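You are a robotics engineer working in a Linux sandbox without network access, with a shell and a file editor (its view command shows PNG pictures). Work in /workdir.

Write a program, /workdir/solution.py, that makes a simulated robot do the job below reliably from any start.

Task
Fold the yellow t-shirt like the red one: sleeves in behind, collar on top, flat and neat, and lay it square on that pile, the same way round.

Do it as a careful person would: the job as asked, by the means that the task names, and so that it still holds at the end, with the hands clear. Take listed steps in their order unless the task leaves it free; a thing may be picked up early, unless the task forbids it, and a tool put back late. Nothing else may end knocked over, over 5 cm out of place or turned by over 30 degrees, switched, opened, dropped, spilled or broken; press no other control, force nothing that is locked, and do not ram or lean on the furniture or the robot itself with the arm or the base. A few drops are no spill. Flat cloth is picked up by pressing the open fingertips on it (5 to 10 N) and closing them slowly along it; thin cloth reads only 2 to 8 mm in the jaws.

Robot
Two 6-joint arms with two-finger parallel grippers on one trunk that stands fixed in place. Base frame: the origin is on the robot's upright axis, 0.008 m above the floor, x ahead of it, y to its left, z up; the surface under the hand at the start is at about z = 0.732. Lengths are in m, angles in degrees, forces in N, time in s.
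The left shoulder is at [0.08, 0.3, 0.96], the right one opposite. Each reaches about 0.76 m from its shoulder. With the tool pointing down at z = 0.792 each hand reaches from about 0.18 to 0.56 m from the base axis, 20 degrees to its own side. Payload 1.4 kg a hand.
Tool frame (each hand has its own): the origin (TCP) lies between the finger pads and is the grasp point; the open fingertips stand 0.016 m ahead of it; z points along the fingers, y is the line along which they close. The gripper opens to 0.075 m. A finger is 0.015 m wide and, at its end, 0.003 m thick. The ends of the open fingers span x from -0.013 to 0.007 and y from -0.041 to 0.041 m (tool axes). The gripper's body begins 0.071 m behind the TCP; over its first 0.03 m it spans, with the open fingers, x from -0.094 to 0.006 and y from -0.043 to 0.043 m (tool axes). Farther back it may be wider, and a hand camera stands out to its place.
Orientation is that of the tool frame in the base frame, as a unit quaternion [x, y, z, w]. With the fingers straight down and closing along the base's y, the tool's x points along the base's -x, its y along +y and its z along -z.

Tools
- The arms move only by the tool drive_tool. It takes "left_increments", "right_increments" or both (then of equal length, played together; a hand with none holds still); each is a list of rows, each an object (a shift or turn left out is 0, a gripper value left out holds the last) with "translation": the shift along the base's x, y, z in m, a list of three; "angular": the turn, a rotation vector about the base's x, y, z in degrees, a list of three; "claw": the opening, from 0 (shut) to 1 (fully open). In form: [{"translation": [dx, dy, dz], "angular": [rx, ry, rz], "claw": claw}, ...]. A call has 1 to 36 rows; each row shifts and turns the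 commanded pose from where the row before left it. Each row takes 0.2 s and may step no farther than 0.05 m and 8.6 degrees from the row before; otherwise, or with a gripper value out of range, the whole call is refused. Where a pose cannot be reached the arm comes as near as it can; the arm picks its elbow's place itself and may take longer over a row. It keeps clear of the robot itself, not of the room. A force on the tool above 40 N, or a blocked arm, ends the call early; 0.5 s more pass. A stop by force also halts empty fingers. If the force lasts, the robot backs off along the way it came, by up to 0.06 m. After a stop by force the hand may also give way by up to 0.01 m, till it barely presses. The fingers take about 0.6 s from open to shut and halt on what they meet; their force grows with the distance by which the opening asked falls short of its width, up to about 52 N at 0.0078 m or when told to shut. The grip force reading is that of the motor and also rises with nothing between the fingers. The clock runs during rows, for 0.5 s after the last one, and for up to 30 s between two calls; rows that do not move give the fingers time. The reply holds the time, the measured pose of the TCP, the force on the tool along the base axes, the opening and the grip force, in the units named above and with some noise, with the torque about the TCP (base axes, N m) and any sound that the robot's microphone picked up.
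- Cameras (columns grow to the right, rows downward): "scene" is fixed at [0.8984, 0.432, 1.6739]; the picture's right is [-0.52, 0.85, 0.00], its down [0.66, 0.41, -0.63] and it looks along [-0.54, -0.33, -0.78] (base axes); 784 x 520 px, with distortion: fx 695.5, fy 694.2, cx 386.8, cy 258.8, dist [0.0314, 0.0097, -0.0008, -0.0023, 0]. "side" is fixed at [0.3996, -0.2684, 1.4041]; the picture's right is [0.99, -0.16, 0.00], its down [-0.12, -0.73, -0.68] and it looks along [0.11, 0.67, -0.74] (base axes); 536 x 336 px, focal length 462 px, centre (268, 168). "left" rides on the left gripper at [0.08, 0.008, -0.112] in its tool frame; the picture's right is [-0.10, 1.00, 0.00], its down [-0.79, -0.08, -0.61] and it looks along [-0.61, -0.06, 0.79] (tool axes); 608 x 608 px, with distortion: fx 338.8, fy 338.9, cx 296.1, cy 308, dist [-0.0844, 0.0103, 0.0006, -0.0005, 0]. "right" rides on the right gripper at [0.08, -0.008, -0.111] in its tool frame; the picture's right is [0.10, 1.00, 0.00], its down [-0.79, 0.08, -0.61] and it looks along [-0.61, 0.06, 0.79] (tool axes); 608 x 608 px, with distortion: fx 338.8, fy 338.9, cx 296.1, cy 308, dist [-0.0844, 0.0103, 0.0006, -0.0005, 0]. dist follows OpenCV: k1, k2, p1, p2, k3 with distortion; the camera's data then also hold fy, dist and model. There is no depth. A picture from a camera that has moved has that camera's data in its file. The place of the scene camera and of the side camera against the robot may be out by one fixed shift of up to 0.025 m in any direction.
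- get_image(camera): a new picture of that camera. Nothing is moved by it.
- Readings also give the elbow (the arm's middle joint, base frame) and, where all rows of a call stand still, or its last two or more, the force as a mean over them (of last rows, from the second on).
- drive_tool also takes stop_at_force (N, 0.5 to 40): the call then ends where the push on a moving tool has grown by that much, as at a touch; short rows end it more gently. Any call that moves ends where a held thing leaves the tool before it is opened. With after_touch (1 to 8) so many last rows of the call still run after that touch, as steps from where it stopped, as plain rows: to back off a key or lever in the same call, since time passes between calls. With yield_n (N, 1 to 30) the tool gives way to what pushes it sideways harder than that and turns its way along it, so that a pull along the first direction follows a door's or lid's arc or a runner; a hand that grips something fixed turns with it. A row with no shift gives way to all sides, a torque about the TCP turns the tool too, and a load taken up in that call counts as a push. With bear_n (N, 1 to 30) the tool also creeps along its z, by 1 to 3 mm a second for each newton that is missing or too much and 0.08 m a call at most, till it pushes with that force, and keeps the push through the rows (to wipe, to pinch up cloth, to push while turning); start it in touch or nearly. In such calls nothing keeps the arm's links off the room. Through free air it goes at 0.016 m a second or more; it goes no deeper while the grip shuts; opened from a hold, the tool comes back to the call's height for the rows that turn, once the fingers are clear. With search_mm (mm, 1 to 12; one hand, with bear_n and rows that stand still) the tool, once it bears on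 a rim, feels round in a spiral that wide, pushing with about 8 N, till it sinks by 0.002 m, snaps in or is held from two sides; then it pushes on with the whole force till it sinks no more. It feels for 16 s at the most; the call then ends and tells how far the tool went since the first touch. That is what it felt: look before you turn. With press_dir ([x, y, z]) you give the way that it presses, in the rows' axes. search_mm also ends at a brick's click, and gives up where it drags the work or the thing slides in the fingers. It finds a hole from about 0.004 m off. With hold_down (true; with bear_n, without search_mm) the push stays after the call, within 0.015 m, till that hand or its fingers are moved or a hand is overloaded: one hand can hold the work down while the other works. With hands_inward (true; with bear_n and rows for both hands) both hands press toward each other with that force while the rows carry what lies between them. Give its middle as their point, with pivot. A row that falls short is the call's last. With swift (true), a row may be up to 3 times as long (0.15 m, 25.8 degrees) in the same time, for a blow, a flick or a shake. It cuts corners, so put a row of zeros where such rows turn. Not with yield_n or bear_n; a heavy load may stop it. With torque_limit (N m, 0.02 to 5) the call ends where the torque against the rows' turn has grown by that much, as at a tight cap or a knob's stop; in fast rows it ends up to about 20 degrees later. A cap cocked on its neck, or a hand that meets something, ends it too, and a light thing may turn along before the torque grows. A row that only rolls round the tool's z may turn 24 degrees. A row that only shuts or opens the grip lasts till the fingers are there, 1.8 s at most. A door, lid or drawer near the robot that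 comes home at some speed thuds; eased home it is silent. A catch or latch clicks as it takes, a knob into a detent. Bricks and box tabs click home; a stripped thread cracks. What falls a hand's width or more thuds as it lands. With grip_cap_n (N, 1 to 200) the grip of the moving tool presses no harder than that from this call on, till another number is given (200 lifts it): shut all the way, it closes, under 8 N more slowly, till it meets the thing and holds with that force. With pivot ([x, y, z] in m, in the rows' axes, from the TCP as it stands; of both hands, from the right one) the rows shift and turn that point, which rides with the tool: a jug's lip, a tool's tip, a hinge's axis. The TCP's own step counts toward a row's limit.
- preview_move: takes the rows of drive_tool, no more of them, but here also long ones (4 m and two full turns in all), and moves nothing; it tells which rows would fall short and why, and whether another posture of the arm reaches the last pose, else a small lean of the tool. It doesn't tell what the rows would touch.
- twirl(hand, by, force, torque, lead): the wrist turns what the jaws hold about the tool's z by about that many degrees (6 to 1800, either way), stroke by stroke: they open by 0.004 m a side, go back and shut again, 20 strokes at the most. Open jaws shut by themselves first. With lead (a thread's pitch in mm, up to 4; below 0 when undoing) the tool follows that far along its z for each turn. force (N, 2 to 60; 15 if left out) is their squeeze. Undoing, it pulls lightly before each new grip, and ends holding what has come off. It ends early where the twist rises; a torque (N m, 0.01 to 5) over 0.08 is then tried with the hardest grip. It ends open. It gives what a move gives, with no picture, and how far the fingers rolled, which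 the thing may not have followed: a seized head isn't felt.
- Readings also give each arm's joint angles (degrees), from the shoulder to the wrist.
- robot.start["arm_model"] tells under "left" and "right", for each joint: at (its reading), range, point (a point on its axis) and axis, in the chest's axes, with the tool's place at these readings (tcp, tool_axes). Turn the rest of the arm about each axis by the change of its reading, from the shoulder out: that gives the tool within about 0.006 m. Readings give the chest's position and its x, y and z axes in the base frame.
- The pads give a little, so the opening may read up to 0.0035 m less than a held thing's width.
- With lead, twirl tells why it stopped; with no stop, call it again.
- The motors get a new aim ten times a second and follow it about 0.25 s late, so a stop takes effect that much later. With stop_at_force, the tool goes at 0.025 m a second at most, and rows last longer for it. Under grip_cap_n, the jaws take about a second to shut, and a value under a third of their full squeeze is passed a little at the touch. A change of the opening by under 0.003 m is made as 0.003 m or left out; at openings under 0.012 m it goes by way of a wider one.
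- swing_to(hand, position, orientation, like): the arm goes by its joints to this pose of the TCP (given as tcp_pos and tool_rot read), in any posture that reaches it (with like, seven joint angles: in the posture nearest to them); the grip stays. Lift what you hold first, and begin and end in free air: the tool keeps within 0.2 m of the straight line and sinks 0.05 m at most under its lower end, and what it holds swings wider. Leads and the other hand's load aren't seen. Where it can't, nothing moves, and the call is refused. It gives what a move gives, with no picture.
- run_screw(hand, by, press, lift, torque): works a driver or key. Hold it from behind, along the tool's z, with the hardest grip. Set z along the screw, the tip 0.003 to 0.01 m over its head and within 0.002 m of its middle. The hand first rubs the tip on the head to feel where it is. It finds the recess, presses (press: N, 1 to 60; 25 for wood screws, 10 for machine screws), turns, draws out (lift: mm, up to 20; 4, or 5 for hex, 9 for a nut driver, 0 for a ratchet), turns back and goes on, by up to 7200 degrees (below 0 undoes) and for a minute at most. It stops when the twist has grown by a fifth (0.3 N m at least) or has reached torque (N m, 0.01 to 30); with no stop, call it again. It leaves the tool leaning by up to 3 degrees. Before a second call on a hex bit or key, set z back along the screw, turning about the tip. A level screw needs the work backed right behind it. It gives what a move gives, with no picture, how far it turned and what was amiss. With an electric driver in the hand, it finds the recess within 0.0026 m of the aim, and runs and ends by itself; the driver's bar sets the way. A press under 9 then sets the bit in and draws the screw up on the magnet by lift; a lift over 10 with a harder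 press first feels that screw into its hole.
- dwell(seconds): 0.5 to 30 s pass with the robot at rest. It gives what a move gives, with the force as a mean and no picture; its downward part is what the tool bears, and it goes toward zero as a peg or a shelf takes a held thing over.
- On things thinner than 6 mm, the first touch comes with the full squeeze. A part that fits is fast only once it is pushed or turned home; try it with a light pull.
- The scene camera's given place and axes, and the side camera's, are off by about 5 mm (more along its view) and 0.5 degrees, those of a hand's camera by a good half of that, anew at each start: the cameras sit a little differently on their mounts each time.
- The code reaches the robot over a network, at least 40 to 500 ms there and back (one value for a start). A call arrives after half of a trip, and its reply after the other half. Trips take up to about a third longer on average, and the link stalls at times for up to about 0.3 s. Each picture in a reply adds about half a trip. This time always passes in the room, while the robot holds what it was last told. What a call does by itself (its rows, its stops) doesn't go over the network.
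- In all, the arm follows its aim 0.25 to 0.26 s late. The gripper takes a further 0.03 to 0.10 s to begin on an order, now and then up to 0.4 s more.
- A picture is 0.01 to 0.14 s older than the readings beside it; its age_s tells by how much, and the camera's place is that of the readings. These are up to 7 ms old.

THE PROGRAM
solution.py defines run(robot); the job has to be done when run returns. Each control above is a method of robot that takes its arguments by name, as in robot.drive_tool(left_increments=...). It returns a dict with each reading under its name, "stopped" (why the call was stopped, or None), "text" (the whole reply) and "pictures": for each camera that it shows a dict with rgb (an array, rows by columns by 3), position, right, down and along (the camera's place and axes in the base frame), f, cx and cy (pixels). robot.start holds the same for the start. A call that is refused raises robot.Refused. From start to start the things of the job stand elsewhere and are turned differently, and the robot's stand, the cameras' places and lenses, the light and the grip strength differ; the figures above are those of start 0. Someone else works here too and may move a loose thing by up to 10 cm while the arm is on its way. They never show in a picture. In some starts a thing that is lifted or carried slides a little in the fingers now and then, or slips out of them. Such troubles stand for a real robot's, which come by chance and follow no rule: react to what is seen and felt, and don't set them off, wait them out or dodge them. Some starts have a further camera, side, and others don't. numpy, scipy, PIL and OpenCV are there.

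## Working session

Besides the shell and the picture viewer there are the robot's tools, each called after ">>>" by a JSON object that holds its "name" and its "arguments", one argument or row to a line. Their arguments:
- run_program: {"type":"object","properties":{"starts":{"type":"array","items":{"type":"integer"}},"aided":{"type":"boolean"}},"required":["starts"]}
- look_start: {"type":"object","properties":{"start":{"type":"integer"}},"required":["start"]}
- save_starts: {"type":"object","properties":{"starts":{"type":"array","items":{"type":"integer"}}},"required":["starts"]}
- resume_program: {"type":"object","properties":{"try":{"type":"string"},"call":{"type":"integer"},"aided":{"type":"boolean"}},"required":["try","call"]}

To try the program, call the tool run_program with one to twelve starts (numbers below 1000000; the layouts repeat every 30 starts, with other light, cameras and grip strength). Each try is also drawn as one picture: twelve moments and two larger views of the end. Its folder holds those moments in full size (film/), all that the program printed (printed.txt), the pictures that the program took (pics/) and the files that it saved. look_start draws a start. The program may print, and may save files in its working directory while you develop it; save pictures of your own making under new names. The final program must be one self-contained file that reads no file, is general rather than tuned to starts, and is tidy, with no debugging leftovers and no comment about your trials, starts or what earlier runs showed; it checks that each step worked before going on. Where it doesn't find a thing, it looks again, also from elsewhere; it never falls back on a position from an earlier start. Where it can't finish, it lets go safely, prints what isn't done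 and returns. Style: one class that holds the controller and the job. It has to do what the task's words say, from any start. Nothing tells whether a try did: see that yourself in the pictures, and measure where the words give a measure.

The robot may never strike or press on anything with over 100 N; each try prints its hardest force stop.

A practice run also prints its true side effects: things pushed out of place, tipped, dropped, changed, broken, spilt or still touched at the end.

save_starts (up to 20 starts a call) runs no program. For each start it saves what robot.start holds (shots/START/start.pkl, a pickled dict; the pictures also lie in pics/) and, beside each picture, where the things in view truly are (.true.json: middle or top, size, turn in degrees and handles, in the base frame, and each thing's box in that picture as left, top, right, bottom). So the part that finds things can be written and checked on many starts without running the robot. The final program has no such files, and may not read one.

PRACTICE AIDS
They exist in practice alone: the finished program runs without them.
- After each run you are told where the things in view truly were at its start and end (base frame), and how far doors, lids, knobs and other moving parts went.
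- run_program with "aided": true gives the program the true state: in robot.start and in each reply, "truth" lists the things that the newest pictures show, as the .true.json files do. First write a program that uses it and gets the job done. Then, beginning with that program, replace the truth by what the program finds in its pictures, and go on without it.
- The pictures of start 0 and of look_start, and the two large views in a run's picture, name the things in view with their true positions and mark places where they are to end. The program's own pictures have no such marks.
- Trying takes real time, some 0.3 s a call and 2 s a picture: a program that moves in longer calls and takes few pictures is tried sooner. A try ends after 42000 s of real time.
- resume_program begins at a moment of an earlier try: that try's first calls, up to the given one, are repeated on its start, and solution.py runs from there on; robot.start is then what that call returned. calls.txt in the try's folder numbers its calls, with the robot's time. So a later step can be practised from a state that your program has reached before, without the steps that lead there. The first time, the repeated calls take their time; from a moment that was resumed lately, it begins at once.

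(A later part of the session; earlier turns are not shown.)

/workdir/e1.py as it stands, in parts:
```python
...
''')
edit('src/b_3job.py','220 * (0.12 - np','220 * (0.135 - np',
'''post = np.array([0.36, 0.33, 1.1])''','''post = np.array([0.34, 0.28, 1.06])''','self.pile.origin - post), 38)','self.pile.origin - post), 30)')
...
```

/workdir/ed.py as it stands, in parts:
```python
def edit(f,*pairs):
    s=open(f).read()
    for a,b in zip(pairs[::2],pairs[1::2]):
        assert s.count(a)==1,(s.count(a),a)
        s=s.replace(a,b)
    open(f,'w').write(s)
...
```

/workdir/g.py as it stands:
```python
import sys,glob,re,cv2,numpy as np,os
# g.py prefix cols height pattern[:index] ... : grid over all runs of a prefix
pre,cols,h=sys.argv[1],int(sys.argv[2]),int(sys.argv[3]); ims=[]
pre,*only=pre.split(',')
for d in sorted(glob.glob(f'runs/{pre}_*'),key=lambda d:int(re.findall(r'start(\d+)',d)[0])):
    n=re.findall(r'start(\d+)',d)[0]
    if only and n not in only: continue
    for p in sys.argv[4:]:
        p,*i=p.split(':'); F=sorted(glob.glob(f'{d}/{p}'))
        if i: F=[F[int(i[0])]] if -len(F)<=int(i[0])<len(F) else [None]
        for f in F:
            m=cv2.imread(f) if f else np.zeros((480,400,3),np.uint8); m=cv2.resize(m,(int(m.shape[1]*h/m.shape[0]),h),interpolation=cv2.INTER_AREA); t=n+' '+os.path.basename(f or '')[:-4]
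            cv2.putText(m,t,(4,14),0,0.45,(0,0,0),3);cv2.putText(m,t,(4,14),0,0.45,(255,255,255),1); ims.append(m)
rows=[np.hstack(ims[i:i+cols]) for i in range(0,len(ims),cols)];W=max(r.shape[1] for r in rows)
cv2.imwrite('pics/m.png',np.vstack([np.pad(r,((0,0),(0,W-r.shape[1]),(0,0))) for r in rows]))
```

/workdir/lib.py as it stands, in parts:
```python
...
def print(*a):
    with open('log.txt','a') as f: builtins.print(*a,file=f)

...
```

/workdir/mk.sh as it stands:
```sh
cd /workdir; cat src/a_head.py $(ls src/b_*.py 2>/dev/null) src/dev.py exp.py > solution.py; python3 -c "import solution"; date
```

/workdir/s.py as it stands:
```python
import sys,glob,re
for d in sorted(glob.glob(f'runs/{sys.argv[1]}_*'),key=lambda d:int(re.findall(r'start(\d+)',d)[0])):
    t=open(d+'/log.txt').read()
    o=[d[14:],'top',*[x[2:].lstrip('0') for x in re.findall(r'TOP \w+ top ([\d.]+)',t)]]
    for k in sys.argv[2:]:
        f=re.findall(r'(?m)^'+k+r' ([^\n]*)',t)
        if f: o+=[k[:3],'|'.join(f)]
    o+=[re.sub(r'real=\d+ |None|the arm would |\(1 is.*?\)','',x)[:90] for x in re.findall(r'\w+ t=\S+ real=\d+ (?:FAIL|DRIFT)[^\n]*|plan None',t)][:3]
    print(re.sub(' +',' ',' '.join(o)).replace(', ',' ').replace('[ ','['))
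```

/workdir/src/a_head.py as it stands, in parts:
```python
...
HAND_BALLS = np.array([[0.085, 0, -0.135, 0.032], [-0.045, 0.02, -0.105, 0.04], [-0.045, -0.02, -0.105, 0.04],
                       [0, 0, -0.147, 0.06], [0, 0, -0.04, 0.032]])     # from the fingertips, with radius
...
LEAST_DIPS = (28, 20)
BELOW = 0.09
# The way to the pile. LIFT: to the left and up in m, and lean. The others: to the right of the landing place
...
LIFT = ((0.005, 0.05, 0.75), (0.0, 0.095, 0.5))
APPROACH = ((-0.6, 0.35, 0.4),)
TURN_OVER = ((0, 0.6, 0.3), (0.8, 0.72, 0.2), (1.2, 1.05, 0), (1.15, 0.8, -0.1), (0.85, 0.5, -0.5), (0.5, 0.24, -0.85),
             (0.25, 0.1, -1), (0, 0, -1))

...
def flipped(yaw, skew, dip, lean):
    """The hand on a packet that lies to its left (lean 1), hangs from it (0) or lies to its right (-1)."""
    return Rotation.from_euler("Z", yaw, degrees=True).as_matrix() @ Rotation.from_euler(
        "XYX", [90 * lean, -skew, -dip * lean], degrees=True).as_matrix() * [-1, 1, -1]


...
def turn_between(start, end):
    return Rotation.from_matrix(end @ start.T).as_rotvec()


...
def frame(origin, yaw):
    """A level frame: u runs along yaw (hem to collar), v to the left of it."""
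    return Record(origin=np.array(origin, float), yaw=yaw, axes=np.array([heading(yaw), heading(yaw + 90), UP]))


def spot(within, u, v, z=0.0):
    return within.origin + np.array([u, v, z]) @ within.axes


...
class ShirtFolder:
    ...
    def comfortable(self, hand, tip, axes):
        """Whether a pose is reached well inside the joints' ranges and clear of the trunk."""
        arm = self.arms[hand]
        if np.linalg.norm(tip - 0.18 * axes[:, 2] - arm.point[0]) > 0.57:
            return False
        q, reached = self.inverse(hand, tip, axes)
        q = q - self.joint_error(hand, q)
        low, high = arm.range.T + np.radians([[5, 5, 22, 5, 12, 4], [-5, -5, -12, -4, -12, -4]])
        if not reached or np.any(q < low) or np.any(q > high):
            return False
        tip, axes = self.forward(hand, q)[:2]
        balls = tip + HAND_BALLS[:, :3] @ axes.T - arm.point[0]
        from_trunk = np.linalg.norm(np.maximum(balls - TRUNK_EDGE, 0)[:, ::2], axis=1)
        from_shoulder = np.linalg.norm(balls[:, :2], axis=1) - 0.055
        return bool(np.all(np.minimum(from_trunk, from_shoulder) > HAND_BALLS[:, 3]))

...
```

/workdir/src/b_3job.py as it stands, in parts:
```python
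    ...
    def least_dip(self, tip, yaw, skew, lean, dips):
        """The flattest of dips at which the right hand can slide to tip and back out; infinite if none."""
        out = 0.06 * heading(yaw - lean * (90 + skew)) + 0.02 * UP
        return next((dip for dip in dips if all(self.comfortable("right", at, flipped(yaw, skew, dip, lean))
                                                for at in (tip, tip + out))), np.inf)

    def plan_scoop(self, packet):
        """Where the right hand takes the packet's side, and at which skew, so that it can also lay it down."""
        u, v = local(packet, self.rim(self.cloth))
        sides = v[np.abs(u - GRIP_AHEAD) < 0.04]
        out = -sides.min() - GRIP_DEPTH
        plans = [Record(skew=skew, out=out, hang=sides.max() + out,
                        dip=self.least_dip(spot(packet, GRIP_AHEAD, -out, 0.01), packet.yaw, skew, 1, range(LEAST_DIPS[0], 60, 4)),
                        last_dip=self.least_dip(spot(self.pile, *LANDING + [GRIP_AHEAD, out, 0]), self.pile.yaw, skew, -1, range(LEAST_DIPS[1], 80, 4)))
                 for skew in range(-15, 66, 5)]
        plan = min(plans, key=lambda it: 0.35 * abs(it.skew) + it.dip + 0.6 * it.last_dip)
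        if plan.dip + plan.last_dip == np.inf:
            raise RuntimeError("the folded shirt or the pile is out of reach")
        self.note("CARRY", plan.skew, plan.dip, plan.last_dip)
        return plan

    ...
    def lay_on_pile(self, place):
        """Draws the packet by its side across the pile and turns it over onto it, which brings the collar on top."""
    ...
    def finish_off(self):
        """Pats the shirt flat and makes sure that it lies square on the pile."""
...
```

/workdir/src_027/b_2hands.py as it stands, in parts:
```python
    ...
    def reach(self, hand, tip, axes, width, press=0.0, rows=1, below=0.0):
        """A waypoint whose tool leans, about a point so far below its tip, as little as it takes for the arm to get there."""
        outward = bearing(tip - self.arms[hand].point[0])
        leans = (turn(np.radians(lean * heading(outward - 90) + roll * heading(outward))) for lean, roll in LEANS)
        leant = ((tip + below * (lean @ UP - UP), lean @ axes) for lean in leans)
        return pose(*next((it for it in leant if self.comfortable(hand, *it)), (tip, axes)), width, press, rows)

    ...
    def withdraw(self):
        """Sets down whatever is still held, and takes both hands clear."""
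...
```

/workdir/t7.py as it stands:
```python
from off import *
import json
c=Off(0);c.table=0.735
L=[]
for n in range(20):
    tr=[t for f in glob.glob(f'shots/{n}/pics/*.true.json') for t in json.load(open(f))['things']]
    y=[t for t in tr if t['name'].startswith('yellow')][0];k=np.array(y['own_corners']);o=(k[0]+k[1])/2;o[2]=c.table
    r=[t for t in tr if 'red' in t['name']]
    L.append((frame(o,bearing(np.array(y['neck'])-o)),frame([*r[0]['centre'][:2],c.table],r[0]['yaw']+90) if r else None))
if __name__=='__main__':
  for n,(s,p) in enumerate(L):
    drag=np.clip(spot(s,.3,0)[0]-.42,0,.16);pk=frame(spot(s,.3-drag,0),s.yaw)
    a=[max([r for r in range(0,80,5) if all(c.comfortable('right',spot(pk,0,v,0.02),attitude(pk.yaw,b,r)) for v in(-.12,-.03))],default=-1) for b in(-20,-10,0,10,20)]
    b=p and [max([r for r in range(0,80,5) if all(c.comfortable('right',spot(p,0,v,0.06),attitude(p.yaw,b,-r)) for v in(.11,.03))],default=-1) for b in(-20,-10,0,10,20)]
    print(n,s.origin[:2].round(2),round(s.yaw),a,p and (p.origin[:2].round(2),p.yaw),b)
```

```bash
cd /workdir; grep "STEP\|GAP\|CARRY\|END" runs/030*/log.txt; python3 g.py 030 6 230 '*step_scene*' '*step_left*' 'T*end*'
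```

```text
CARRY 0 28 20
GAP 12 65
GAP 68 68
STEP [[70, 64, 63], [86, 99, 6], [11, 61, 82], [17, 88, 19], [90, 52, 59], [21, 53, 105]]
GAP 63 67
STEP [[68, -43, 80], [85, -18, 24], [9, -52, 96], [17, -28, 33], [87, -40, 78], [19, -53, 121]]
GAP 61 68
STEP [[67, -96, 82], [85, -83, 24], [12, -117, 100], [18, -98, 35], [83, -89, 77], [20, -115, 124]]
GAP 56 67
STEP [[66, -92, 71], [85, -82, 19], [11, -110, 92], [18, -99, 26], [82, -85, 65], [22, -103, 116]]
GAP 45 66
STEP [[67, -64, 51], [85, -84, 14], [11, -72, 74], [19, -102, 15], [80, -57, 42], [21, -57, 93]]
GAP 50 67
STEP [[69, -32, 32], [85, -76, 15], [11, -27, 53], [19, -87, 25], [82, -31, 23], [23, -5, 64]]
GAP 54 64
STEP [[70, -7, 16], [84, -60, 17], [12, 3, 32], [18, -60, 33], [83, -8, 6], [24, 26, 41]]
GAP 58 66
STEP [[68, 12, 14], [81, -43, 15], [11, 29, 20], [15, -36, 29], [85, 11, 3], [23, 52, 25]]
END [0 2] 0 [195 171] [-98  97 -84  87]
GAP 62 68
```

View /workdir/pics/m.png

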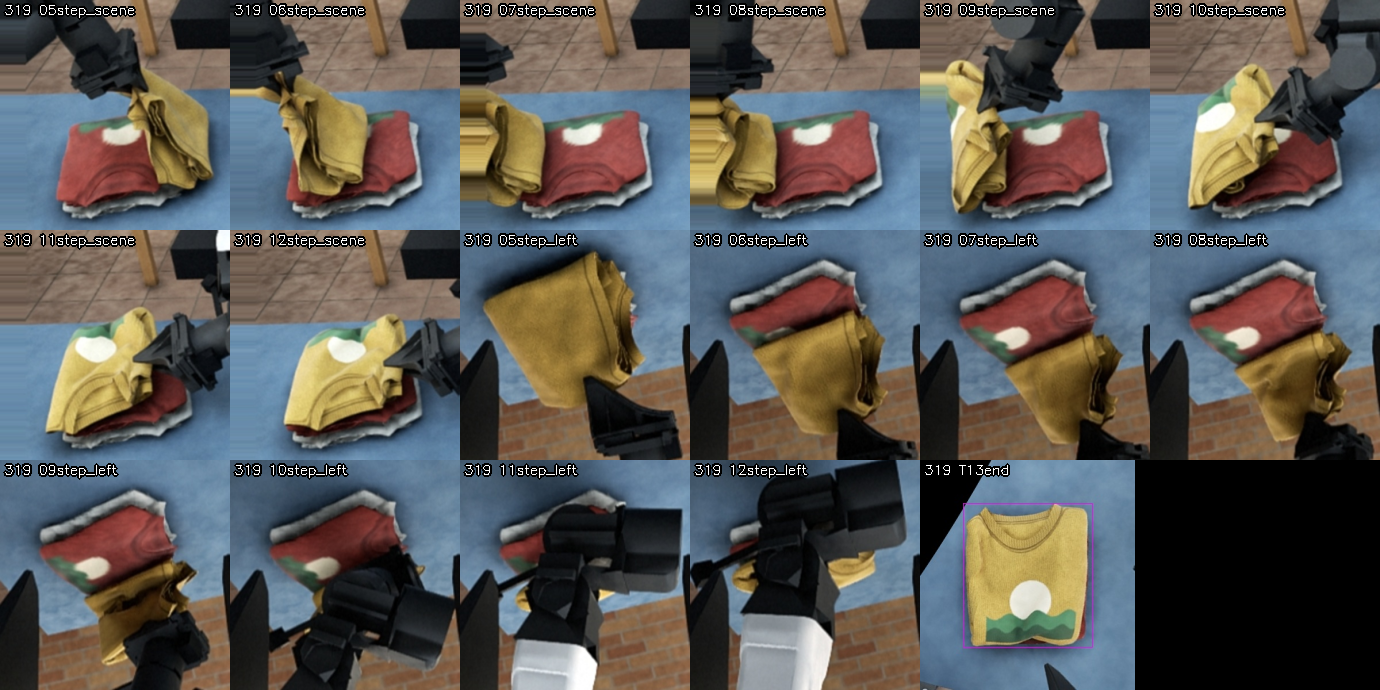

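```bash
cd /workdir && grep -A1 "^pat" runs/028_start{312,342,372,402}/log.txt runs/027_start258/log.txt | cut -c1-230; python3 - <<'EOF'
from t7 import *
print(c.arms['right'].point)
EOF
grep -h -A2 "robot's body" runs/0[12]*/log.txt | grep -v "^--" | cut -c1-190 | head -40
```

```text
runs/028_start312/log.txt:pat t=222.9 real=1317 FAIL None["row 1 (row 1: the arm would meet the robot's body; short by 0.025 m and 1.0 degrees)"]
runs/028_start312/log.txt-    r [ 0.2121 -0.3265  0.0677] err [-11.2 -61.9 -35.3] [-0.1  1.1 -0.2] F [0.3, 0.0, 0.8] w 0.0499 0.0 q [-26 -13 154  38  88  72]
--
runs/028_start342/log.txt:pat t=231.6 real=1271 FAIL None["row 22 (row 22: the arm would meet the robot's body; short by 0.004 m and 0.0 degrees)"]
runs/028_start342/log.txt-    r [ 0.2151 -0.2819  0.0611] err [ -6.2  -4.  -41.9] [-1.   1.5 -0. ] F [-1.1, -0.5, 0.3] w 0.0497 0.1 q [ -9 -14 156  37  89  86]
--
runs/028_start372/log.txt:pat t=261.9 real=1290 FAIL None["row 1 (row 1: the arm would meet the robot's body; short by 0.032 m and 1.0 degrees)"]
runs/028_start372/log.txt-    r [ 0.2105 -0.3415  0.0757] err [ -8.8 -63.3 -27.3] [-0.4  1.   0.1] F [-0.6, -0.3, 1.0] w 0.0499 0.1 q [-30 -12 152  39  88  64]
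--
runs/028_start402/log.txt:pat t=225.3 real=1264 FAIL None["row 1 (row 1: the arm would meet the robot's body; short by 0.006 m and 0.0 degrees)"]
runs/028_start402/log.txt-    r [ 0.2133 -0.3447  0.0681] err [-10.1 -62.5 -34.9] [-0.2  1.   0.1] F [0.1, 0.1, 1.3] w 0.0499 0.1 q [-31 -10 152  37  88  64]
--
runs/027_start258/log.txt:pat t=247.0 real=1150 FAIL None["row 1 (row 1: the arm would meet the robot's body; short by 0.021 m and 0.0 degrees)"]
runs/027_start258/log.txt-    r [ 0.2007 -0.3451  0.1001] err [ 3.9 78.  -2.9] [-0.1 -0.4  0.2] F [0.6, -0.2, 0.6] w 0.0502 0.1 q [-12  -7 143  47  90 -14]
[[ 0.0598 -0.2999  0.919 ]
 [ 0.0737 -0.2855  0.9599]
 [ 0.138  -0.2194  1.2073]
 [ 0.3131 -0.0391  1.1855]
 [ 0.3409 -0.0106  1.1117]
 [ 0.3136 -0.039   1.0762]]
pinch t=78.7 real=239 FAIL None["row 5 (row 5: the arm would meet the robot's body; short by 0.005 m and 0.0 degrees)"]
    l [ 0.2569 -0.1281  0.0025] err [ -6.4 -12.   -9.5] [ 0.2 -0.  -0.1] F [0.3, 1.2, 7.7] w 0.0307 0.1 q [60 60 64 53 88 55]
SNAP 03shut [[0.282, -0.143, 0.756], [0.261, 0.154, 0.745], [0.572, 0.213, 0.744], [0.52, 0.012, 0.766]] [0.631, -0.023, 0.744] top 0.036 0.81
pinch t=114.0 real=470 FAIL None["row 1 (row 1: the arm would meet the robot's body; short by 0.007 m and 0.0 degrees)"]
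    l [0.2208 0.1378 0.0215] err [-14.8   7.7  -1. ] [0.1 0.1 0.3] F [0.3, 1.4, 0.7] w 0.0338 0.1 q [ 36   4 158  -1  63 -59]
    r [0.2144 0.0504 0.0317] err [-13.5  -9.    7.9] [ 0.1 -0.  -0. ] F [0.2, 0.2, -0.7] w 0.0338 0.1 q [ 59  25 129  -4  61 -45]
pinch t=116.3 real=521 FAIL None["row 3 (row 3: the arm would meet the robot's body; short by 0.006 m and 0.0 degrees)"]
    l [0.2293 0.1376 0.0099] err [  8.6   2.4 -64.6] [ 0.6 -0.2  1.3] F [3.5, 2.9, 0.5] w 0.0229 0.1 q [ 35   9 157  -5  64 -59]
    r [0.2245 0.0566 0.0152] err [ 11.3   5.3 -60.6] [1.1 0.3 0.4] F [0.0, -2.9, 4.2] w 0.0223 0.1 q [ 57  30 127  -7  59 -47]
pinch t=179.4 real=915 FAIL None["row 2 (row 2: the arm would meet the robot's body; short by 0.009 m and 0.0 degrees)"]
    l [0.2068 0.0605 0.0206] err [-8.8  4.8 -3.2] [ 0.3 -0.   0.6] F [1.7, -0.4, 1.7] w 0.0369 0.0 q [ 43  13 152  -7  57 -52]
    r [ 0.2235 -0.0543  0.0101] err [-16.   -6.4 -11.8] [ 0.2 -0.1 -0.1] F [-0.1, -0.6, 2.0] w 0.0372 0.1 q [ 46  21 135  15  67 -61]
pinch t=194.1 real=1000 FAIL None["row 3 (row 3: the arm would meet the robot's body; short by 0.008 m and 0.0 degrees)"]
    l [0.2027 0.0578 0.0443] err [-4.3  0.4  7.6] [ 0.1  0.6 -0.2] F [-0.7, -0.6, 0.9] w 0.0411 0.0 q [ 49   8 144  10  66 -50]
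    r [ 0.2236 -0.056   0.0338] err [-5.  -3.  -2.2] [-0.5  0.7  0.6] F [0.0, -0.4, 0.7] w 0.0411 0.1 q [ 46  17 133  22  66 -62]
travel t=203.7 real=1010 FAIL None["row 12 (row 12: the arm would meet the robot's body; short by 0.01 m and 3.0 degrees)"]
    l [0.2157 0.0622 0.0776] err [6.5 4.1 1.6] [1.3 0.9 2.1] F [1.1, -0.2, 1.2] w 0.045 0.0 q [ 44  -3 150   5  63 -39]
    r [ 0.2267 -0.0534  0.0699] err [-3.8 -1.4 -4.1] [-0.1  0.5  0.6] F [1.8, 0.6, 1.0] w 0.0447 0.0 q [ 46  12 129  31  65 -63]
travel t=213.5 real=1020 FAIL None["row 12 (row 12: the arm would meet the robot's body; short by 0.01 m and 3.0 degrees)"]
    l [0.2127 0.0603 0.0785] err [3.8 2.8 2.1] [1.2 0.9 2. ] F [0.3, -1.4, 1.1] w 0.0453 0.1 q [ 42  -4 154  -2  59 -39]
    r [ 0.2293 -0.0562  0.067 ] err [-1.4 -2.6 -7. ] [-0.5  0.1  0.1] F [0.9, -0.6, 1.2] w 0.045 0.0 q [ 45  12 130  30  66 -63]
pinch t=160.1 real=884 FAIL None["row 4 (row 4: the arm would meet the robot's body; short by 0.005 m and 1.0 degrees)"]
    l [0.2099 0.1403 0.0121] err [-17.    5.4 -12.2] [ 0.  -0.1  0.5] F [-0.4, 0.9, 1.2] w 0.0371 0.3 q [ 20   9 162  -4  44 -74]
    r [0.2328 0.025  0.0092] err [-14.7  -7.2 -12.6] [ 0.8 -0.1 -0.1] F [0.0, -0.8, 6.1] w 0.0371 0.0 q [ 56  30 120  16  69 -53]
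pinch t=152.5 real=857 FAIL None["row 1 (row 1: the arm would meet the robot's body; short by 0.011 m and 0.0 degrees)", "row 1 (row 1: the arm would meet the robot's body; short by 0.006 m 
    l [0.2019 0.0699 0.0335] err [-17.4   8.5   9.7] [ 0.2 -0.4  0.5] F [0.2, 0.2, 0.8] w 0.037 0.1 q [ 40   8 150   4  51 -61]
    r [ 0.2041 -0.0518  0.0295] err [-16.7  -9.6   5.2] [-0.1  0.3 -0.4] F [0.0, -0.2, 0.9] w 0.0367 0.0 q [ 41  12 150  -2  46 -61]
pinch t=164.1 real=897 FAIL None["row 3 (row 3: the arm would meet the robot's body; short by 0.008 m and 0.0 degrees)"]
    l [0.2031 0.0664 0.0443] err [-0.9  0.5  7.1] [ 0.   0.5 -0.5] F [-0.3, -0.4, 2.5] w 0.0416 0.0 q [ 43   6 146  12  55 -60]
    r [ 0.2076 -0.0497  0.0371] err [-2.9  0.2 -1.8] [-0.1  0.4  0.2] F [0.6, -0.7, 1.7] w 0.0416 0.0 q [ 39   9 157 -17  45 -49]
travel t=171.7 real=905 FAIL None["row 12 (row 12: the arm would meet the robot's body; short by 0.009 m and 3.0 degrees)"]
    l [0.2089 0.0696 0.077 ] err [2.6 3.1 0. ] [1.3 1.1 1.7] F [0.8, 0.5, 1.7] w 0.0454 0.1 q [ 34  -4 155   2  44 -50]
    r [ 0.2086 -0.0504  0.0739] err [-3.9 -1.  -1.9] [0.  0.3 0.4] F [0.7, -0.5, 1.2] w 0.0451 0.1 q [ 45  -2 148   7  55 -48]
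travel t=179.3 real=913 FAIL None["row 12 (row 12: the arm would meet the robot's body; short by 0.004 m and 1.0 degrees)"]
    l [0.2061 0.0698 0.0763] err [-0.1  3.4 -0.7] [1.4 1.1 0.7] F [-2.5, 1.0, 0.3] w 0.0454 0.0 q [ 34  -4 155   2  44 -51]
    r [ 0.211  -0.0507  0.0715] err [-1.4 -1.3 -4.3] [-0.3  0.7  0.3] F [0.1, 0.1, 0.2] w 0.0454 0.1 q [ 44  -1 147   7  55 -48]
pinch t=189.1 real=940 FAIL None["row 1 (row 1: the arm would meet the robot's body; short by 0.012 m and 0.0 degrees)", "row 1 (row 1: the arm would meet the robot's body; short by 0.012 m 
    l [0.2054 0.1511 0.0384] err [-14.6   9.5  13. ] [ 0.5 -0.1  0.6] F [0.4, -0.2, 0.5] w 0.0366 0.1 q [  11   12  157   16   35 -101]
    r [0.2103 0.0248 0.0368] err [-13.8  -8.   12.5] [-0.1 -0.2  0.1] F [0.9, 0.0, 0.7] w 0.0372 0.0 q [ 54  21 137  -9  55 -48]
pinch t=192.1 real=973 FAIL None["row 3 (row 3: the arm would meet the robot's body; short by 0.004 m and 0.0 degrees)", "row 3 (row 3: the arm would meet the robot's body; short by 0.006 m 
```

View /workdir/runs/028_start312/film/11_236s.png

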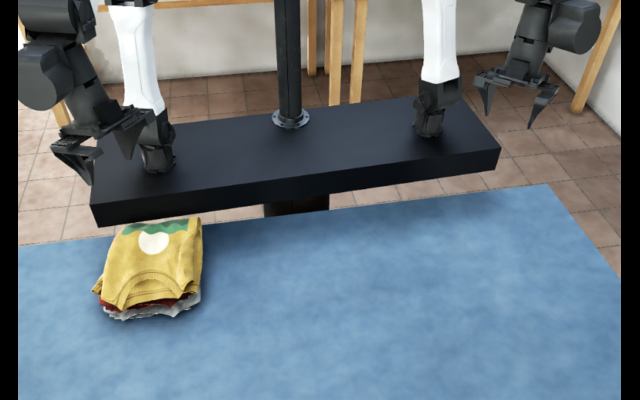

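```bash
cd /workdir && python3 - <<'EOF'
from ed import *
edit('src/a_head.py','''        from_shoulder = np.linalg.norm(balls[:, :2], axis=1) - 0.055
        return bool(np.all(np.minimum(from_trunk, from_shoulder) > HAND_BALLS[:, 3]))''','''        from_shoulder = np.linalg.norm(balls[:, :2], axis=1)
        return bool(np.all(from_trunk > HAND_BALLS[:, 3]) and np.all(from_shoulder > 2.8 * HAND_BALLS[:, 3]))''',
'''TURN_OVER = ((0, 0.6, 0.3), (0.8, 0.72, 0.2), (1.2, 1.05, 0), (1.15, 0.8, -0.1), (0.85, 0.5, -0.5), (0.5, 0.24, -0.85),
             (0.25, 0.1, -1), (0, 0, -1))''','''TURN_OVER = ((0, 0.57, 0.3, 0), (0.85, 0.72, 0.2, 18), (1.29, 0.74, 0.05, 35), (1.2, 0.72, -0.3, 30),
             (0.85, 0.55, -0.6, 18), (0.45, 0.3, -0.9, 6), (0.2, 0.12, -1, 0), (0, 0, -1, 0))''',
'APPROACH = ((-0.6, 0.35, 0.4),)','APPROACH = ((-0.6, 0.35, 0.4, 0),)','BELOW = 0.09','BELOW = 0.04')
edit('src/b_3job.py','0.35 * abs(it.skew)','0.35 * abs(it.skew - 20)','twist=0','twist')
EOF
cp exp.py exp_step.py; cat > exp.py <<'EOF'
SHOW=('held',)
BASE={}
V={}
def resumed(c):
    c.lay_on_pile(c.place); c.finish_off(); c.withdraw()
EOF
sh mk.sh; cat > t18.py <<'EOF'
from t7 import *
def plan(s,p):
    pk=frame([0.45,spot(s,0.2,0)[1],c.table],s.yaw-2);o=[]
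    for skew in range(-15,66,5):
        a=c.least_dip(spot(pk,0.026,-0.042,0.01),pk.yaw,skew,1,range(28,60,4));b=c.least_dip(spot(p,0.022,0.053,0.069),p.yaw,skew,-1,range(20,80,4))
        o.append((0.35*abs(skew-20)+a+0.6*b,skew,a,b))
    _,skew,a,b=min(o);o=[]
    for far,high,lean,tw in APPROACH+TURN_OVER:
        A=flipped(p.yaw+tw,skew,b,lean);r=c.reach('right',spot(p,0.022,0.053-0.13*far,0.069+0.13*high),A,0,below=BELOW*high)
        o.append(int(np.degrees(np.linalg.norm(turn_between(A,r.axes)))) if c.comfortable('right',r.tip,r.axes) else 'x')
    return skew,a,b,o
if __name__=='__main__':
  for n,(s,p) in enumerate(L): print(n,p.origin[:2].round(2),round(p.yaw),*plan(s,p))
EOF
python3 t18.py
```

```text
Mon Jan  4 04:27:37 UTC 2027
0 [ 0.53 -0.3 ] 26 20 28 20 [0, 0, 7, 12, 0, 0, 0, 0, 0]
1 [ 0.32 -0.45] -2 20 28 20 [0, 0, 0, 0, 0, 0, 0, 0, 0]
2 [ 0.55 -0.32] -26 55 28 20 [0, 0, 0, 0, 0, 0, 0, 0, 0]
3 [ 0.35 -0.38] 3 20 28 20 [0, 0, 0, 0, 0, 0, 0, 0, 0]
4 [ 0.39 -0.37] -24 35 28 20 [0, 0, 0, 0, 0, 0, 0, 0, 0]
5 [ 0.39 -0.38] 32 20 28 24 [0, 0, 0, 0, 0, 0, 0, 0, 0]
6 [ 0.34 -0.51] -32 20 28 20 [0, 0, 0, 0, 0, 0, 0, 0, 0]
7 [ 0.51 -0.3 ] 42 20 28 20 [0, 0, 12, 12, 0, 0, 0, 0, 0]
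8 [ 0.43 -0.51] 29 20 28 20 [0, 0, 15, 15, 0, 0, 0, 0, 0]
9 [ 0.4  -0.37] -1 20 28 20 [0, 0, 0, 0, 0, 0, 0, 0, 0]
10 [ 0.5  -0.45] 34 20 28 20 [0, 0, 15, 20, 0, 0, 0, 0, 0]
11 [ 0.37 -0.48] 30 0 28 20 [0, 0, 7, 3, 0, 0, 0, 0, 0]
12 [ 0.27 -0.34] -5 15 28 24 [0, 0, 0, 0, 0, 0, 0, 0, 0]
13 [ 0.49 -0.32] -26 50 28 20 [0, 0, 0, 0, 0, 0, 0, 0, 0]
14 [ 0.46 -0.34] 19 20 28 20 [0, 0, 0, 0, 0, 0, 0, 0, 0]
15 [ 0.35 -0.41] -25 30 28 20 [0, 0, 0, 0, 0, 0, 0, 0, 0]
16 [ 0.46 -0.49] 34 20 28 20 [0, 0, 16, 20, 0, 0, 0, 0, 0]
17 [ 0.42 -0.32] 15 20 28 20 [0, 0, 0, 0, 0, 0, 0, 0, 0]
18 [ 0.27 -0.37] 3 0 28 24 [0, 0, 0, 0, 0, 0, 0, 0, 0]
19 [ 0.41 -0.45] 16 20 28 20 [0, 0, 4, 4, 0, 0, 0, 0, 0]
```

>>> {"name": "run_program", "arguments": {
  "starts": [302,305,306,308,310,311,313,316,318,427,432,439],
  "aided": true
}}

```text
start 302: the program ran to its end; ended at 269 s after 142 calls; force stops 0; side effects: none; picture: runs/031_start302/film.png
truly, at the start (base frame, m): yellow t-shirt middle [0.448, 0.079, 0.742], its own corners (two of the hem, then the upper outer ends) [[0.253, -0.084, 0.741], [0.234, 0.217, 0.742], [0.535, 0.315, 0.742], [0.563, -0.144, 0.742]], the middle of its top edge [0.628, 0.09, 0.741], 100% lying open; folded red t-shirt middle [0.545, -0.316, 0.77], turned -116.0 degrees; folded white t-shirt middle [0.546, -0.311, 0.749], turned -119.0 degrees
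truly, at the end (base frame, m): yellow t-shirt middle [0.536, -0.309, 0.793], its own corners (two of the hem, then the upper outer ends) [[0.628, -0.332, 0.787], [0.587, -0.379, 0.79], [0.578, -0.28, 0.792], [0.541, -0.354, 0.804]], the middle of its top edge [0.621, -0.363, 0.782], 27% lying open; folded red t-shirt middle [0.545, -0.316, 0.77], turned -116.0 degrees; folded white t-shirt middle [0.546, -0.311, 0.749], turned -119.0 degrees

start 305: the program ran to its end; ended at 268 s after 142 calls; force stops 0; side effects: none; picture: runs/031_start305/film.png
truly, at the start (base frame, m): yellow t-shirt middle [0.411, 0.12, 0.744], its own corners (two of the hem, then the upper outer ends) [[0.239, -0.066, 0.744], [0.182, 0.229, 0.744], [0.467, 0.365, 0.745], [0.554, -0.087, 0.745]], the middle of its top edge [0.588, 0.154, 0.744], 100% lying open; folded red t-shirt middle [0.386, -0.381, 0.772], turned -58.0 degrees; folded white t-shirt middle [0.386, -0.374, 0.752], turned -61.0 degrees
truly, at the end (base frame, m): yellow t-shirt middle [0.361, -0.368, 0.794], its own corners (two of the hem, then the upper outer ends) [[0.426, -0.294, 0.79], [0.456, -0.363, 0.796], [0.353, -0.328, 0.793], [0.391, -0.381, 0.808]], the middle of its top edge [0.442, -0.31, 0.788], 27% lying open; folded red t-shirt middle [0.386, -0.381, 0.772], turned -58.0 degrees; folded white t-shirt middle [0.386, -0.374, 0.752], turned -61.0 degrees

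start 306: the program ran to its end; ended at 251 s after 133 calls; force stops 0; side effects: none; picture: runs/031_start306/film.png
truly, at the start (base frame, m): yellow t-shirt middle [0.469, -0.093, 0.752], its own corners (two of the hem, then the upper outer ends) [[0.236, -0.195, 0.751], [0.303, 0.099, 0.752], [0.619, 0.109, 0.752], [0.517, -0.34, 0.752]], the middle of its top edge [0.645, -0.133, 0.751], 100% lying open; folded red t-shirt middle [0.344, -0.508, 0.78], turned -122.0 degrees; folded white t-shirt middle [0.346, -0.507, 0.759], turned -124.0 degrees
truly, at the end (base frame, m): yellow t-shirt middle [0.332, -0.495, 0.802], its own corners (two of the hem, then the upper outer ends) [[0.422, -0.528, 0.794], [0.375, -0.559, 0.796], [0.369, -0.464, 0.801], [0.337, -0.542, 0.816]], the middle of its top edge [0.414, -0.559, 0.792], 27% lying open; folded red t-shirt middle [0.344, -0.508, 0.78], turned -122.0 degrees; folded white t-shirt middle [0.346, -0.507, 0.759], turned -124.0 degrees

start 308: the program ran to its end; ended at 320 s after 154 calls; force stops 0; side effects: none; picture: runs/031_start308/film.png
truly, at the start (base frame, m): yellow t-shirt middle [0.432, -0.118, 0.738], its own corners (two of the hem, then the upper outer ends) [[0.189, -0.195, 0.738], [0.286, 0.091, 0.738], [0.601, 0.068, 0.739], [0.454, -0.368, 0.739]], the middle of its top edge [0.602, -0.175, 0.738], 100% lying open; folded red t-shirt middle [0.431, -0.512, 0.766], turned -61.0 degrees; folded white t-shirt middle [0.43, -0.509, 0.746], turned -63.0 degrees
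truly, at the end (base frame, m): yellow t-shirt middle [0.403, -0.494, 0.787], its own corners (two of the hem, then the upper outer ends) [[0.457, -0.417, 0.786], [0.502, -0.491, 0.794], [0.404, -0.462, 0.785], [0.444, -0.51, 0.794]], the middle of its top edge [0.484, -0.436, 0.779], 29% lying open; folded red t-shirt middle [0.431, -0.512, 0.766], turned -61.0 degrees; folded white t-shirt middle [0.43, -0.509, 0.746], turned -63.0 degrees
Not done: the shirt doesn't lie square on the pile

start 310: the program ran to its end; ended at 268 s after 144 calls; force stops 0; side effects: none; picture: runs/031_start310/film.png
truly, at the start (base frame, m): yellow t-shirt middle [0.483, -0.016, 0.743], its own corners (two of the hem, then the upper outer ends) [[0.273, -0.16, 0.742], [0.284, 0.141, 0.743], [0.592, 0.211, 0.743], [0.577, -0.249, 0.743]], the middle of its top edge [0.663, -0.022, 0.742], 100% lying open; folded red t-shirt middle [0.503, -0.448, 0.771], turned -56.0 degrees; folded white t-shirt middle [0.503, -0.446, 0.75], turned -59.0 degrees
truly, at the end (base frame, m): yellow t-shirt middle [0.479, -0.439, 0.793], its own corners (two of the hem, then the upper outer ends) [[0.536, -0.378, 0.791], [0.584, -0.437, 0.789], [0.467, -0.395, 0.79], [0.526, -0.448, 0.805]], the middle of its top edge [0.559, -0.376, 0.783], 27% lying open; folded red t-shirt middle [0.503, -0.448, 0.771], turned -56.0 degrees; folded white t-shirt middle [0.503, -0.446, 0.75], turned -59.0 degrees
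Not done: the shirt doesn't lie square on the pile

start 311: the program ran to its end; ended at 251 s after 133 calls; force stops 0; side effects: none; picture: runs/031_start311/film.png
truly, at the start (base frame, m): yellow t-shirt middle [0.494, -0.082, 0.748], its own corners (two of the hem, then the upper outer ends) [[0.286, -0.227, 0.748], [0.293, 0.074, 0.749], [0.601, 0.146, 0.749], [0.59, -0.314, 0.749]], the middle of its top edge [0.675, -0.086, 0.748], 100% lying open; folded red t-shirt middle [0.366, -0.484, 0.777], turned -60.0 degrees; folded white t-shirt middle [0.366, -0.478, 0.756], turned -63.0 degrees
truly, at the end (base frame, m): yellow t-shirt middle [0.342, -0.474, 0.797], its own corners (two of the hem, then the upper outer ends) [[0.403, -0.402, 0.794], [0.431, -0.46, 0.797], [0.346, -0.43, 0.796], [0.379, -0.499, 0.802]], the middle of its top edge [0.425, -0.42, 0.788], 28% lying open; folded red t-shirt middle [0.366, -0.484, 0.777], turned -60.0 degrees; folded white t-shirt middle [0.366, -0.478, 0.756], turned -63.0 degrees

start 313: the program ran to its end; ended at 246 s after 142 calls; force stops 0; side effects: none; picture: runs/031_start313/film.png
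truly, at the start (base frame, m): yellow t-shirt middle [0.408, 0.089, 0.743], its own corners (two of the hem, then the upper outer ends) [[0.206, -0.065, 0.743], [0.2, 0.236, 0.743], [0.505, 0.321, 0.744], [0.513, -0.139, 0.744]], the middle of its top edge [0.588, 0.093, 0.743], 100% lying open; folded red t-shirt middle [0.492, -0.323, 0.771], turned -116.0 degrees; folded white t-shirt middle [0.494, -0.32, 0.751], turned -119.0 degrees
truly, at the end (base frame, m): yellow t-shirt middle [0.481, -0.314, 0.795], its own corners (two of the hem, then the upper outer ends) [[0.553, -0.352, 0.79], [0.541, -0.38, 0.791], [0.513, -0.291, 0.792], [0.482, -0.369, 0.808]], the middle of its top edge [0.562, -0.369, 0.783], 25% lying open; folded red t-shirt middle [0.492, -0.323, 0.771], turned -116.0 degrees; folded white t-shirt middle [0.494, -0.32, 0.751], turned -119.0 degrees

start 316: the program ran to its end; ended at 233 s after 133 calls; force stops 0; side effects: none; picture: runs/031_start316/film.png
truly, at the start (base frame, m): yellow t-shirt middle [0.454, -0.002, 0.745], its own corners (two of the hem, then the upper outer ends) [[0.24, -0.14, 0.744], [0.259, 0.161, 0.745], [0.569, 0.222, 0.745], [0.541, -0.238, 0.745]], the middle of its top edge [0.634, -0.013, 0.744], 100% lying open; folded red t-shirt middle [0.462, -0.487, 0.773], turned -56.0 degrees; folded white t-shirt middle [0.461, -0.486, 0.752], turned -58.0 degrees
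truly, at the end (base frame, m): yellow t-shirt middle [0.443, -0.481, 0.798], its own corners (two of the hem, then the upper outer ends) [[0.505, -0.417, 0.79], [0.543, -0.47, 0.785], [0.444, -0.455, 0.792], [0.485, -0.508, 0.813]], the middle of its top edge [0.521, -0.423, 0.785], 25% lying open; folded red t-shirt middle [0.462, -0.488, 0.773], turned -56.0 degrees; folded white t-shirt middle [0.461, -0.486, 0.752], turned -58.0 degrees

start 318: the program ran to its end; ended at 258 s after 142 calls; force stops 0; side effects: none; picture: runs/031_start318/film.png
truly, at the start (base frame, m): yellow t-shirt middle [0.387, 0.123, 0.744], its own corners (two of the hem, then the upper outer ends) [[0.197, -0.046, 0.743], [0.169, 0.254, 0.744], [0.466, 0.362, 0.744], [0.509, -0.097, 0.744]], the middle of its top edge [0.566, 0.14, 0.743], 100% lying open; folded red t-shirt middle [0.268, -0.369, 0.772], turned -87.0 degrees; folded white t-shirt middle [0.274, -0.364, 0.751], turned -90.0 degrees
truly, at the end (base frame, m): yellow t-shirt middle [0.252, -0.351, 0.795], its own corners (two of the hem, then the upper outer ends) [[0.339, -0.328, 0.789], [0.345, -0.381, 0.783], [0.253, -0.321, 0.801], [0.282, -0.394, 0.808]], the middle of its top edge [0.353, -0.348, 0.785], 27% lying open; folded red t-shirt middle [0.268, -0.369, 0.772], turned -87.0 degrees; folded white t-shirt middle [0.274, -0.364, 0.751], turned -90.0 degrees

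start 427: the program ran to its end; ended at 279 s after 133 calls; force stops 0; side effects: none; picture: runs/031_start427/film.png
truly, at the start (base frame, m): yellow t-shirt middle [0.487, 0.092, 0.745], its own corners (two of the hem, then the upper outer ends) [[0.252, -0.005, 0.745], [0.325, 0.287, 0.745], [0.641, 0.29, 0.746], [0.529, -0.156, 0.746]], the middle of its top edge [0.662, 0.048, 0.745], 100% lying open; folded red t-shirt middle [0.506, -0.295, 0.773], turned -48.0 degrees; folded white t-shirt middle [0.505, -0.292, 0.753], turned -51.0 degrees
truly, at the end (base frame, m): yellow t-shirt middle [0.485, -0.302, 0.797], its own corners (two of the hem, then the upper outer ends) [[0.527, -0.217, 0.79], [0.523, -0.25, 0.785], [0.465, -0.262, 0.792], [0.541, -0.318, 0.801]], the middle of its top edge [0.549, -0.224, 0.785], 26% lying open; folded red t-shirt middle [0.506, -0.295, 0.773], turned -48.0 degrees; folded white t-shirt middle [0.505, -0.292, 0.753], turned -51.0 degrees

start 432: the program ran to its end; ended at 256 s after 151 calls; force stops 0; side effects: none; picture: runs/031_start432/film.png
truly, at the start (base frame, m): yellow t-shirt middle [0.398, 0.018, 0.75], its own corners (two of the hem, then the upper outer ends) [[0.203, -0.145, 0.75], [0.184, 0.156, 0.75], [0.485, 0.254, 0.751], [0.513, -0.205, 0.751]], the middle of its top edge [0.578, 0.029, 0.749], 100% lying open; folded red t-shirt middle [0.271, -0.335, 0.778], turned -95.0 degrees; folded white t-shirt middle [0.276, -0.33, 0.758], turned -97.0 degrees
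truly, at the end (base frame, m): yellow t-shirt middle [0.257, -0.328, 0.804], its own corners (two of the hem, then the upper outer ends) [[0.355, -0.307, 0.795], [0.338, -0.35, 0.79], [0.287, -0.324, 0.799], [0.278, -0.374, 0.82]], the middle of its top edge [0.356, -0.34, 0.796], 24% lying open; folded red t-shirt middle [0.271, -0.335, 0.778], turned -95.0 degrees; folded white t-shirt middle [0.276, -0.33, 0.758], turned -97.0 degrees
Not done: the shirt doesn't lie square on the pile

start 439: the program ran to its end; ended at 252 s after 145 calls; force stops 0; side effects: none; picture: runs/031_start439/film.png
truly, at the start (base frame, m): yellow t-shirt middle [0.468, -0.022, 0.743], its own corners (two of the hem, then the upper outer ends) [[0.253, -0.158, 0.743], [0.274, 0.142, 0.744], [0.585, 0.2, 0.744], [0.553, -0.259, 0.744]], the middle of its top edge [0.648, -0.035, 0.743], 100% lying open; folded red t-shirt middle [0.41, -0.453, 0.772], turned -74.0 degrees; folded white t-shirt middle [0.414, -0.443, 0.751], turned -77.0 degrees
truly, at the end (base frame, m): yellow t-shirt middle [0.401, -0.457, 0.794], its own corners (two of the hem, then the upper outer ends) [[0.48, -0.413, 0.788], [0.497, -0.476, 0.793], [0.404, -0.416, 0.793], [0.435, -0.483, 0.803]], the middle of its top edge [0.495, -0.435, 0.784], 26% lying open; folded red t-shirt middle [0.41, -0.453, 0.772], turned -74.0 degrees; folded white t-shirt middle [0.414, -0.443, 0.751], turned -77.0 degrees
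```

```bash
cd /workdir; python3 s.py 031 PINCH PACKET CARRY GAP END; python3 g.py 031 9 165 'T*packet*:-1' 'T*end*:0' 'T*end*:1'
```

```text
302 top 25 30 44 86 73 PIN 1.8|1.2|4.5|2.7|4.5 2.4 PAC [195 184] -1.1 CAR 55 28 20 GAP 55 76|61 82|62 83 END [-4 5] 3 [198 177] [-99 99 -88 90]|[0 -4] -3 [198 179] [-103 96 -89 90]
305 top 22 27 44 85 76 PIN 2.9|1.7|4.6|2.3|3.8 2.9 PAC [192 187] -4.4 CAR 20 28 20 GAP 36 71|68 70|75 66 END [-6 23] 5 [205 167] [-104 101 -66 107]|[-6 22] 4 [202 168] [-103 98 -67 109]
306 top 23 24 39 83 72 PIN 2.1|2.5|2.1|1.1|2.5 2.2 PAC [201 185] -0.5 CAR 25 28 20 GAP 31 81|55 88|56 85 END [1 -5] -2 [197 179] [-100 98 -92 87]|[-3 -3] -1 [198 175] [-103 97 -89 86]
308 top 21 33 42 42 78 72 PIN 2.4|2.1|2.4|1.0|3.5 3.5 PAC [202 180] -0.3|[200 177] 1.0 CAR 15 28 20|15 28 20 GAP 40 54|85 62|86 63 END [-5 22] 6 [200 174] [-105 99 -69 115]|[-6 26] 4 [203 177] [-107 99 -68 115]
310 top 25 27 44 86 76 PIN 2.9|1.5|2.3|0.4|2.1|3.0 2.9 PAC [200 174] -2.7 CAR 20 28 20 GAP 21 76|75 83|76 80 END [-6 16] 10 [197 171] [-107 99 -70 111]|[-7 20] 6 [199 173] [-110 97 -67 112]
311 top 22 29 41 80 70 PIN 2.3|3.4|2.0|1.0|2.5 3.5 PAC [199 178] -2.3 CAR 5 28 20 GAP 54 72|62 76|64 76 END [-6 18] 2 [196 175] [-103 92 -71 106]|[-7 18] 2 [200 178] [-106 95 -73 108]
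313 top 25 37 40 82 75 PIN 2.2|1.4|3.0|1.3|2.9 3.0 PAC [196 169] -0.9 CAR 50 28 20 GAP 13 79|32 87|30 85 END [4 1] -2 [190 171] [-94 96 -83 89]|[0 -2] -5 [198 163] [-102 97 -81 87]
316 top 24 31 43 94 82 PIN 2.0|1.7|2.6|1.2|3.2 3.2 PAC [200 178] -0.2 CAR 20 28 20 GAP 29 69|60 73|65 70 END [2 22] -3 [202 157] [-102 100 -61 97]|[-3 17] -1 [200 161] [-104 96 -65 97]
318 top 23 35 43 84 74 PIN 2.0|1.6|2.8|1.6|2.0 3.2 PAC [197 192] 6.6 CAR 10 28 24 GAP 48 79|53 81|53 78 END [-8 15] 4 [198 176] [-103 95 -76 105]|[-9 14] 3 [198 177] [-106 92 -78 103]
427 top 30 26 34 84 73 PIN 2.6|1.7|2.6|2.9|3.2 2.9 PAC [202 177] -3.1 CAR 20 28 20 GAP 43 86|29 94|33 94 END [-6 3] 10 [191 167] [-113 97 -77 91]|[-11 7] 5 [203 163] [-116 94 -80 95]
432 top 24 28 37 93 85 PIN 1.9|1.9|2.6|1.1|3.7 3.3 PAC [198 184] -3.4 CAR 15 28 28 GAP 61 71|45 56|46 54 END [-1 12] 5 [190 154] [-100 100 -66 88]|[-3 14] 3 [194 151] [-102 98 -64 90] pat t=242.9 FAIL ["row 1 (row 1: meet the robot's body; short by 0.049 m and 8.0 degrees)" travel t=246.1 DRIFT
439 top 30 30 43 80 71 PIN 2.8|1.4|2.4|0.0|2.2|2.5 2.5 PAC [197 174] -1.3 CAR 20 28 20 GAP 40 69|64 76|65 74 END [1 -8] 2 [195 176] [-95 100 -98 80]|[-1 -5] 0 [198 172] [-100 99 -91 82] pinch t=128.0 FAIL stopped in row 16 (left hand): the held thing left the tool; the comman pinch t=129.4 DRIFT pinch t=130.6 DRIFT
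```

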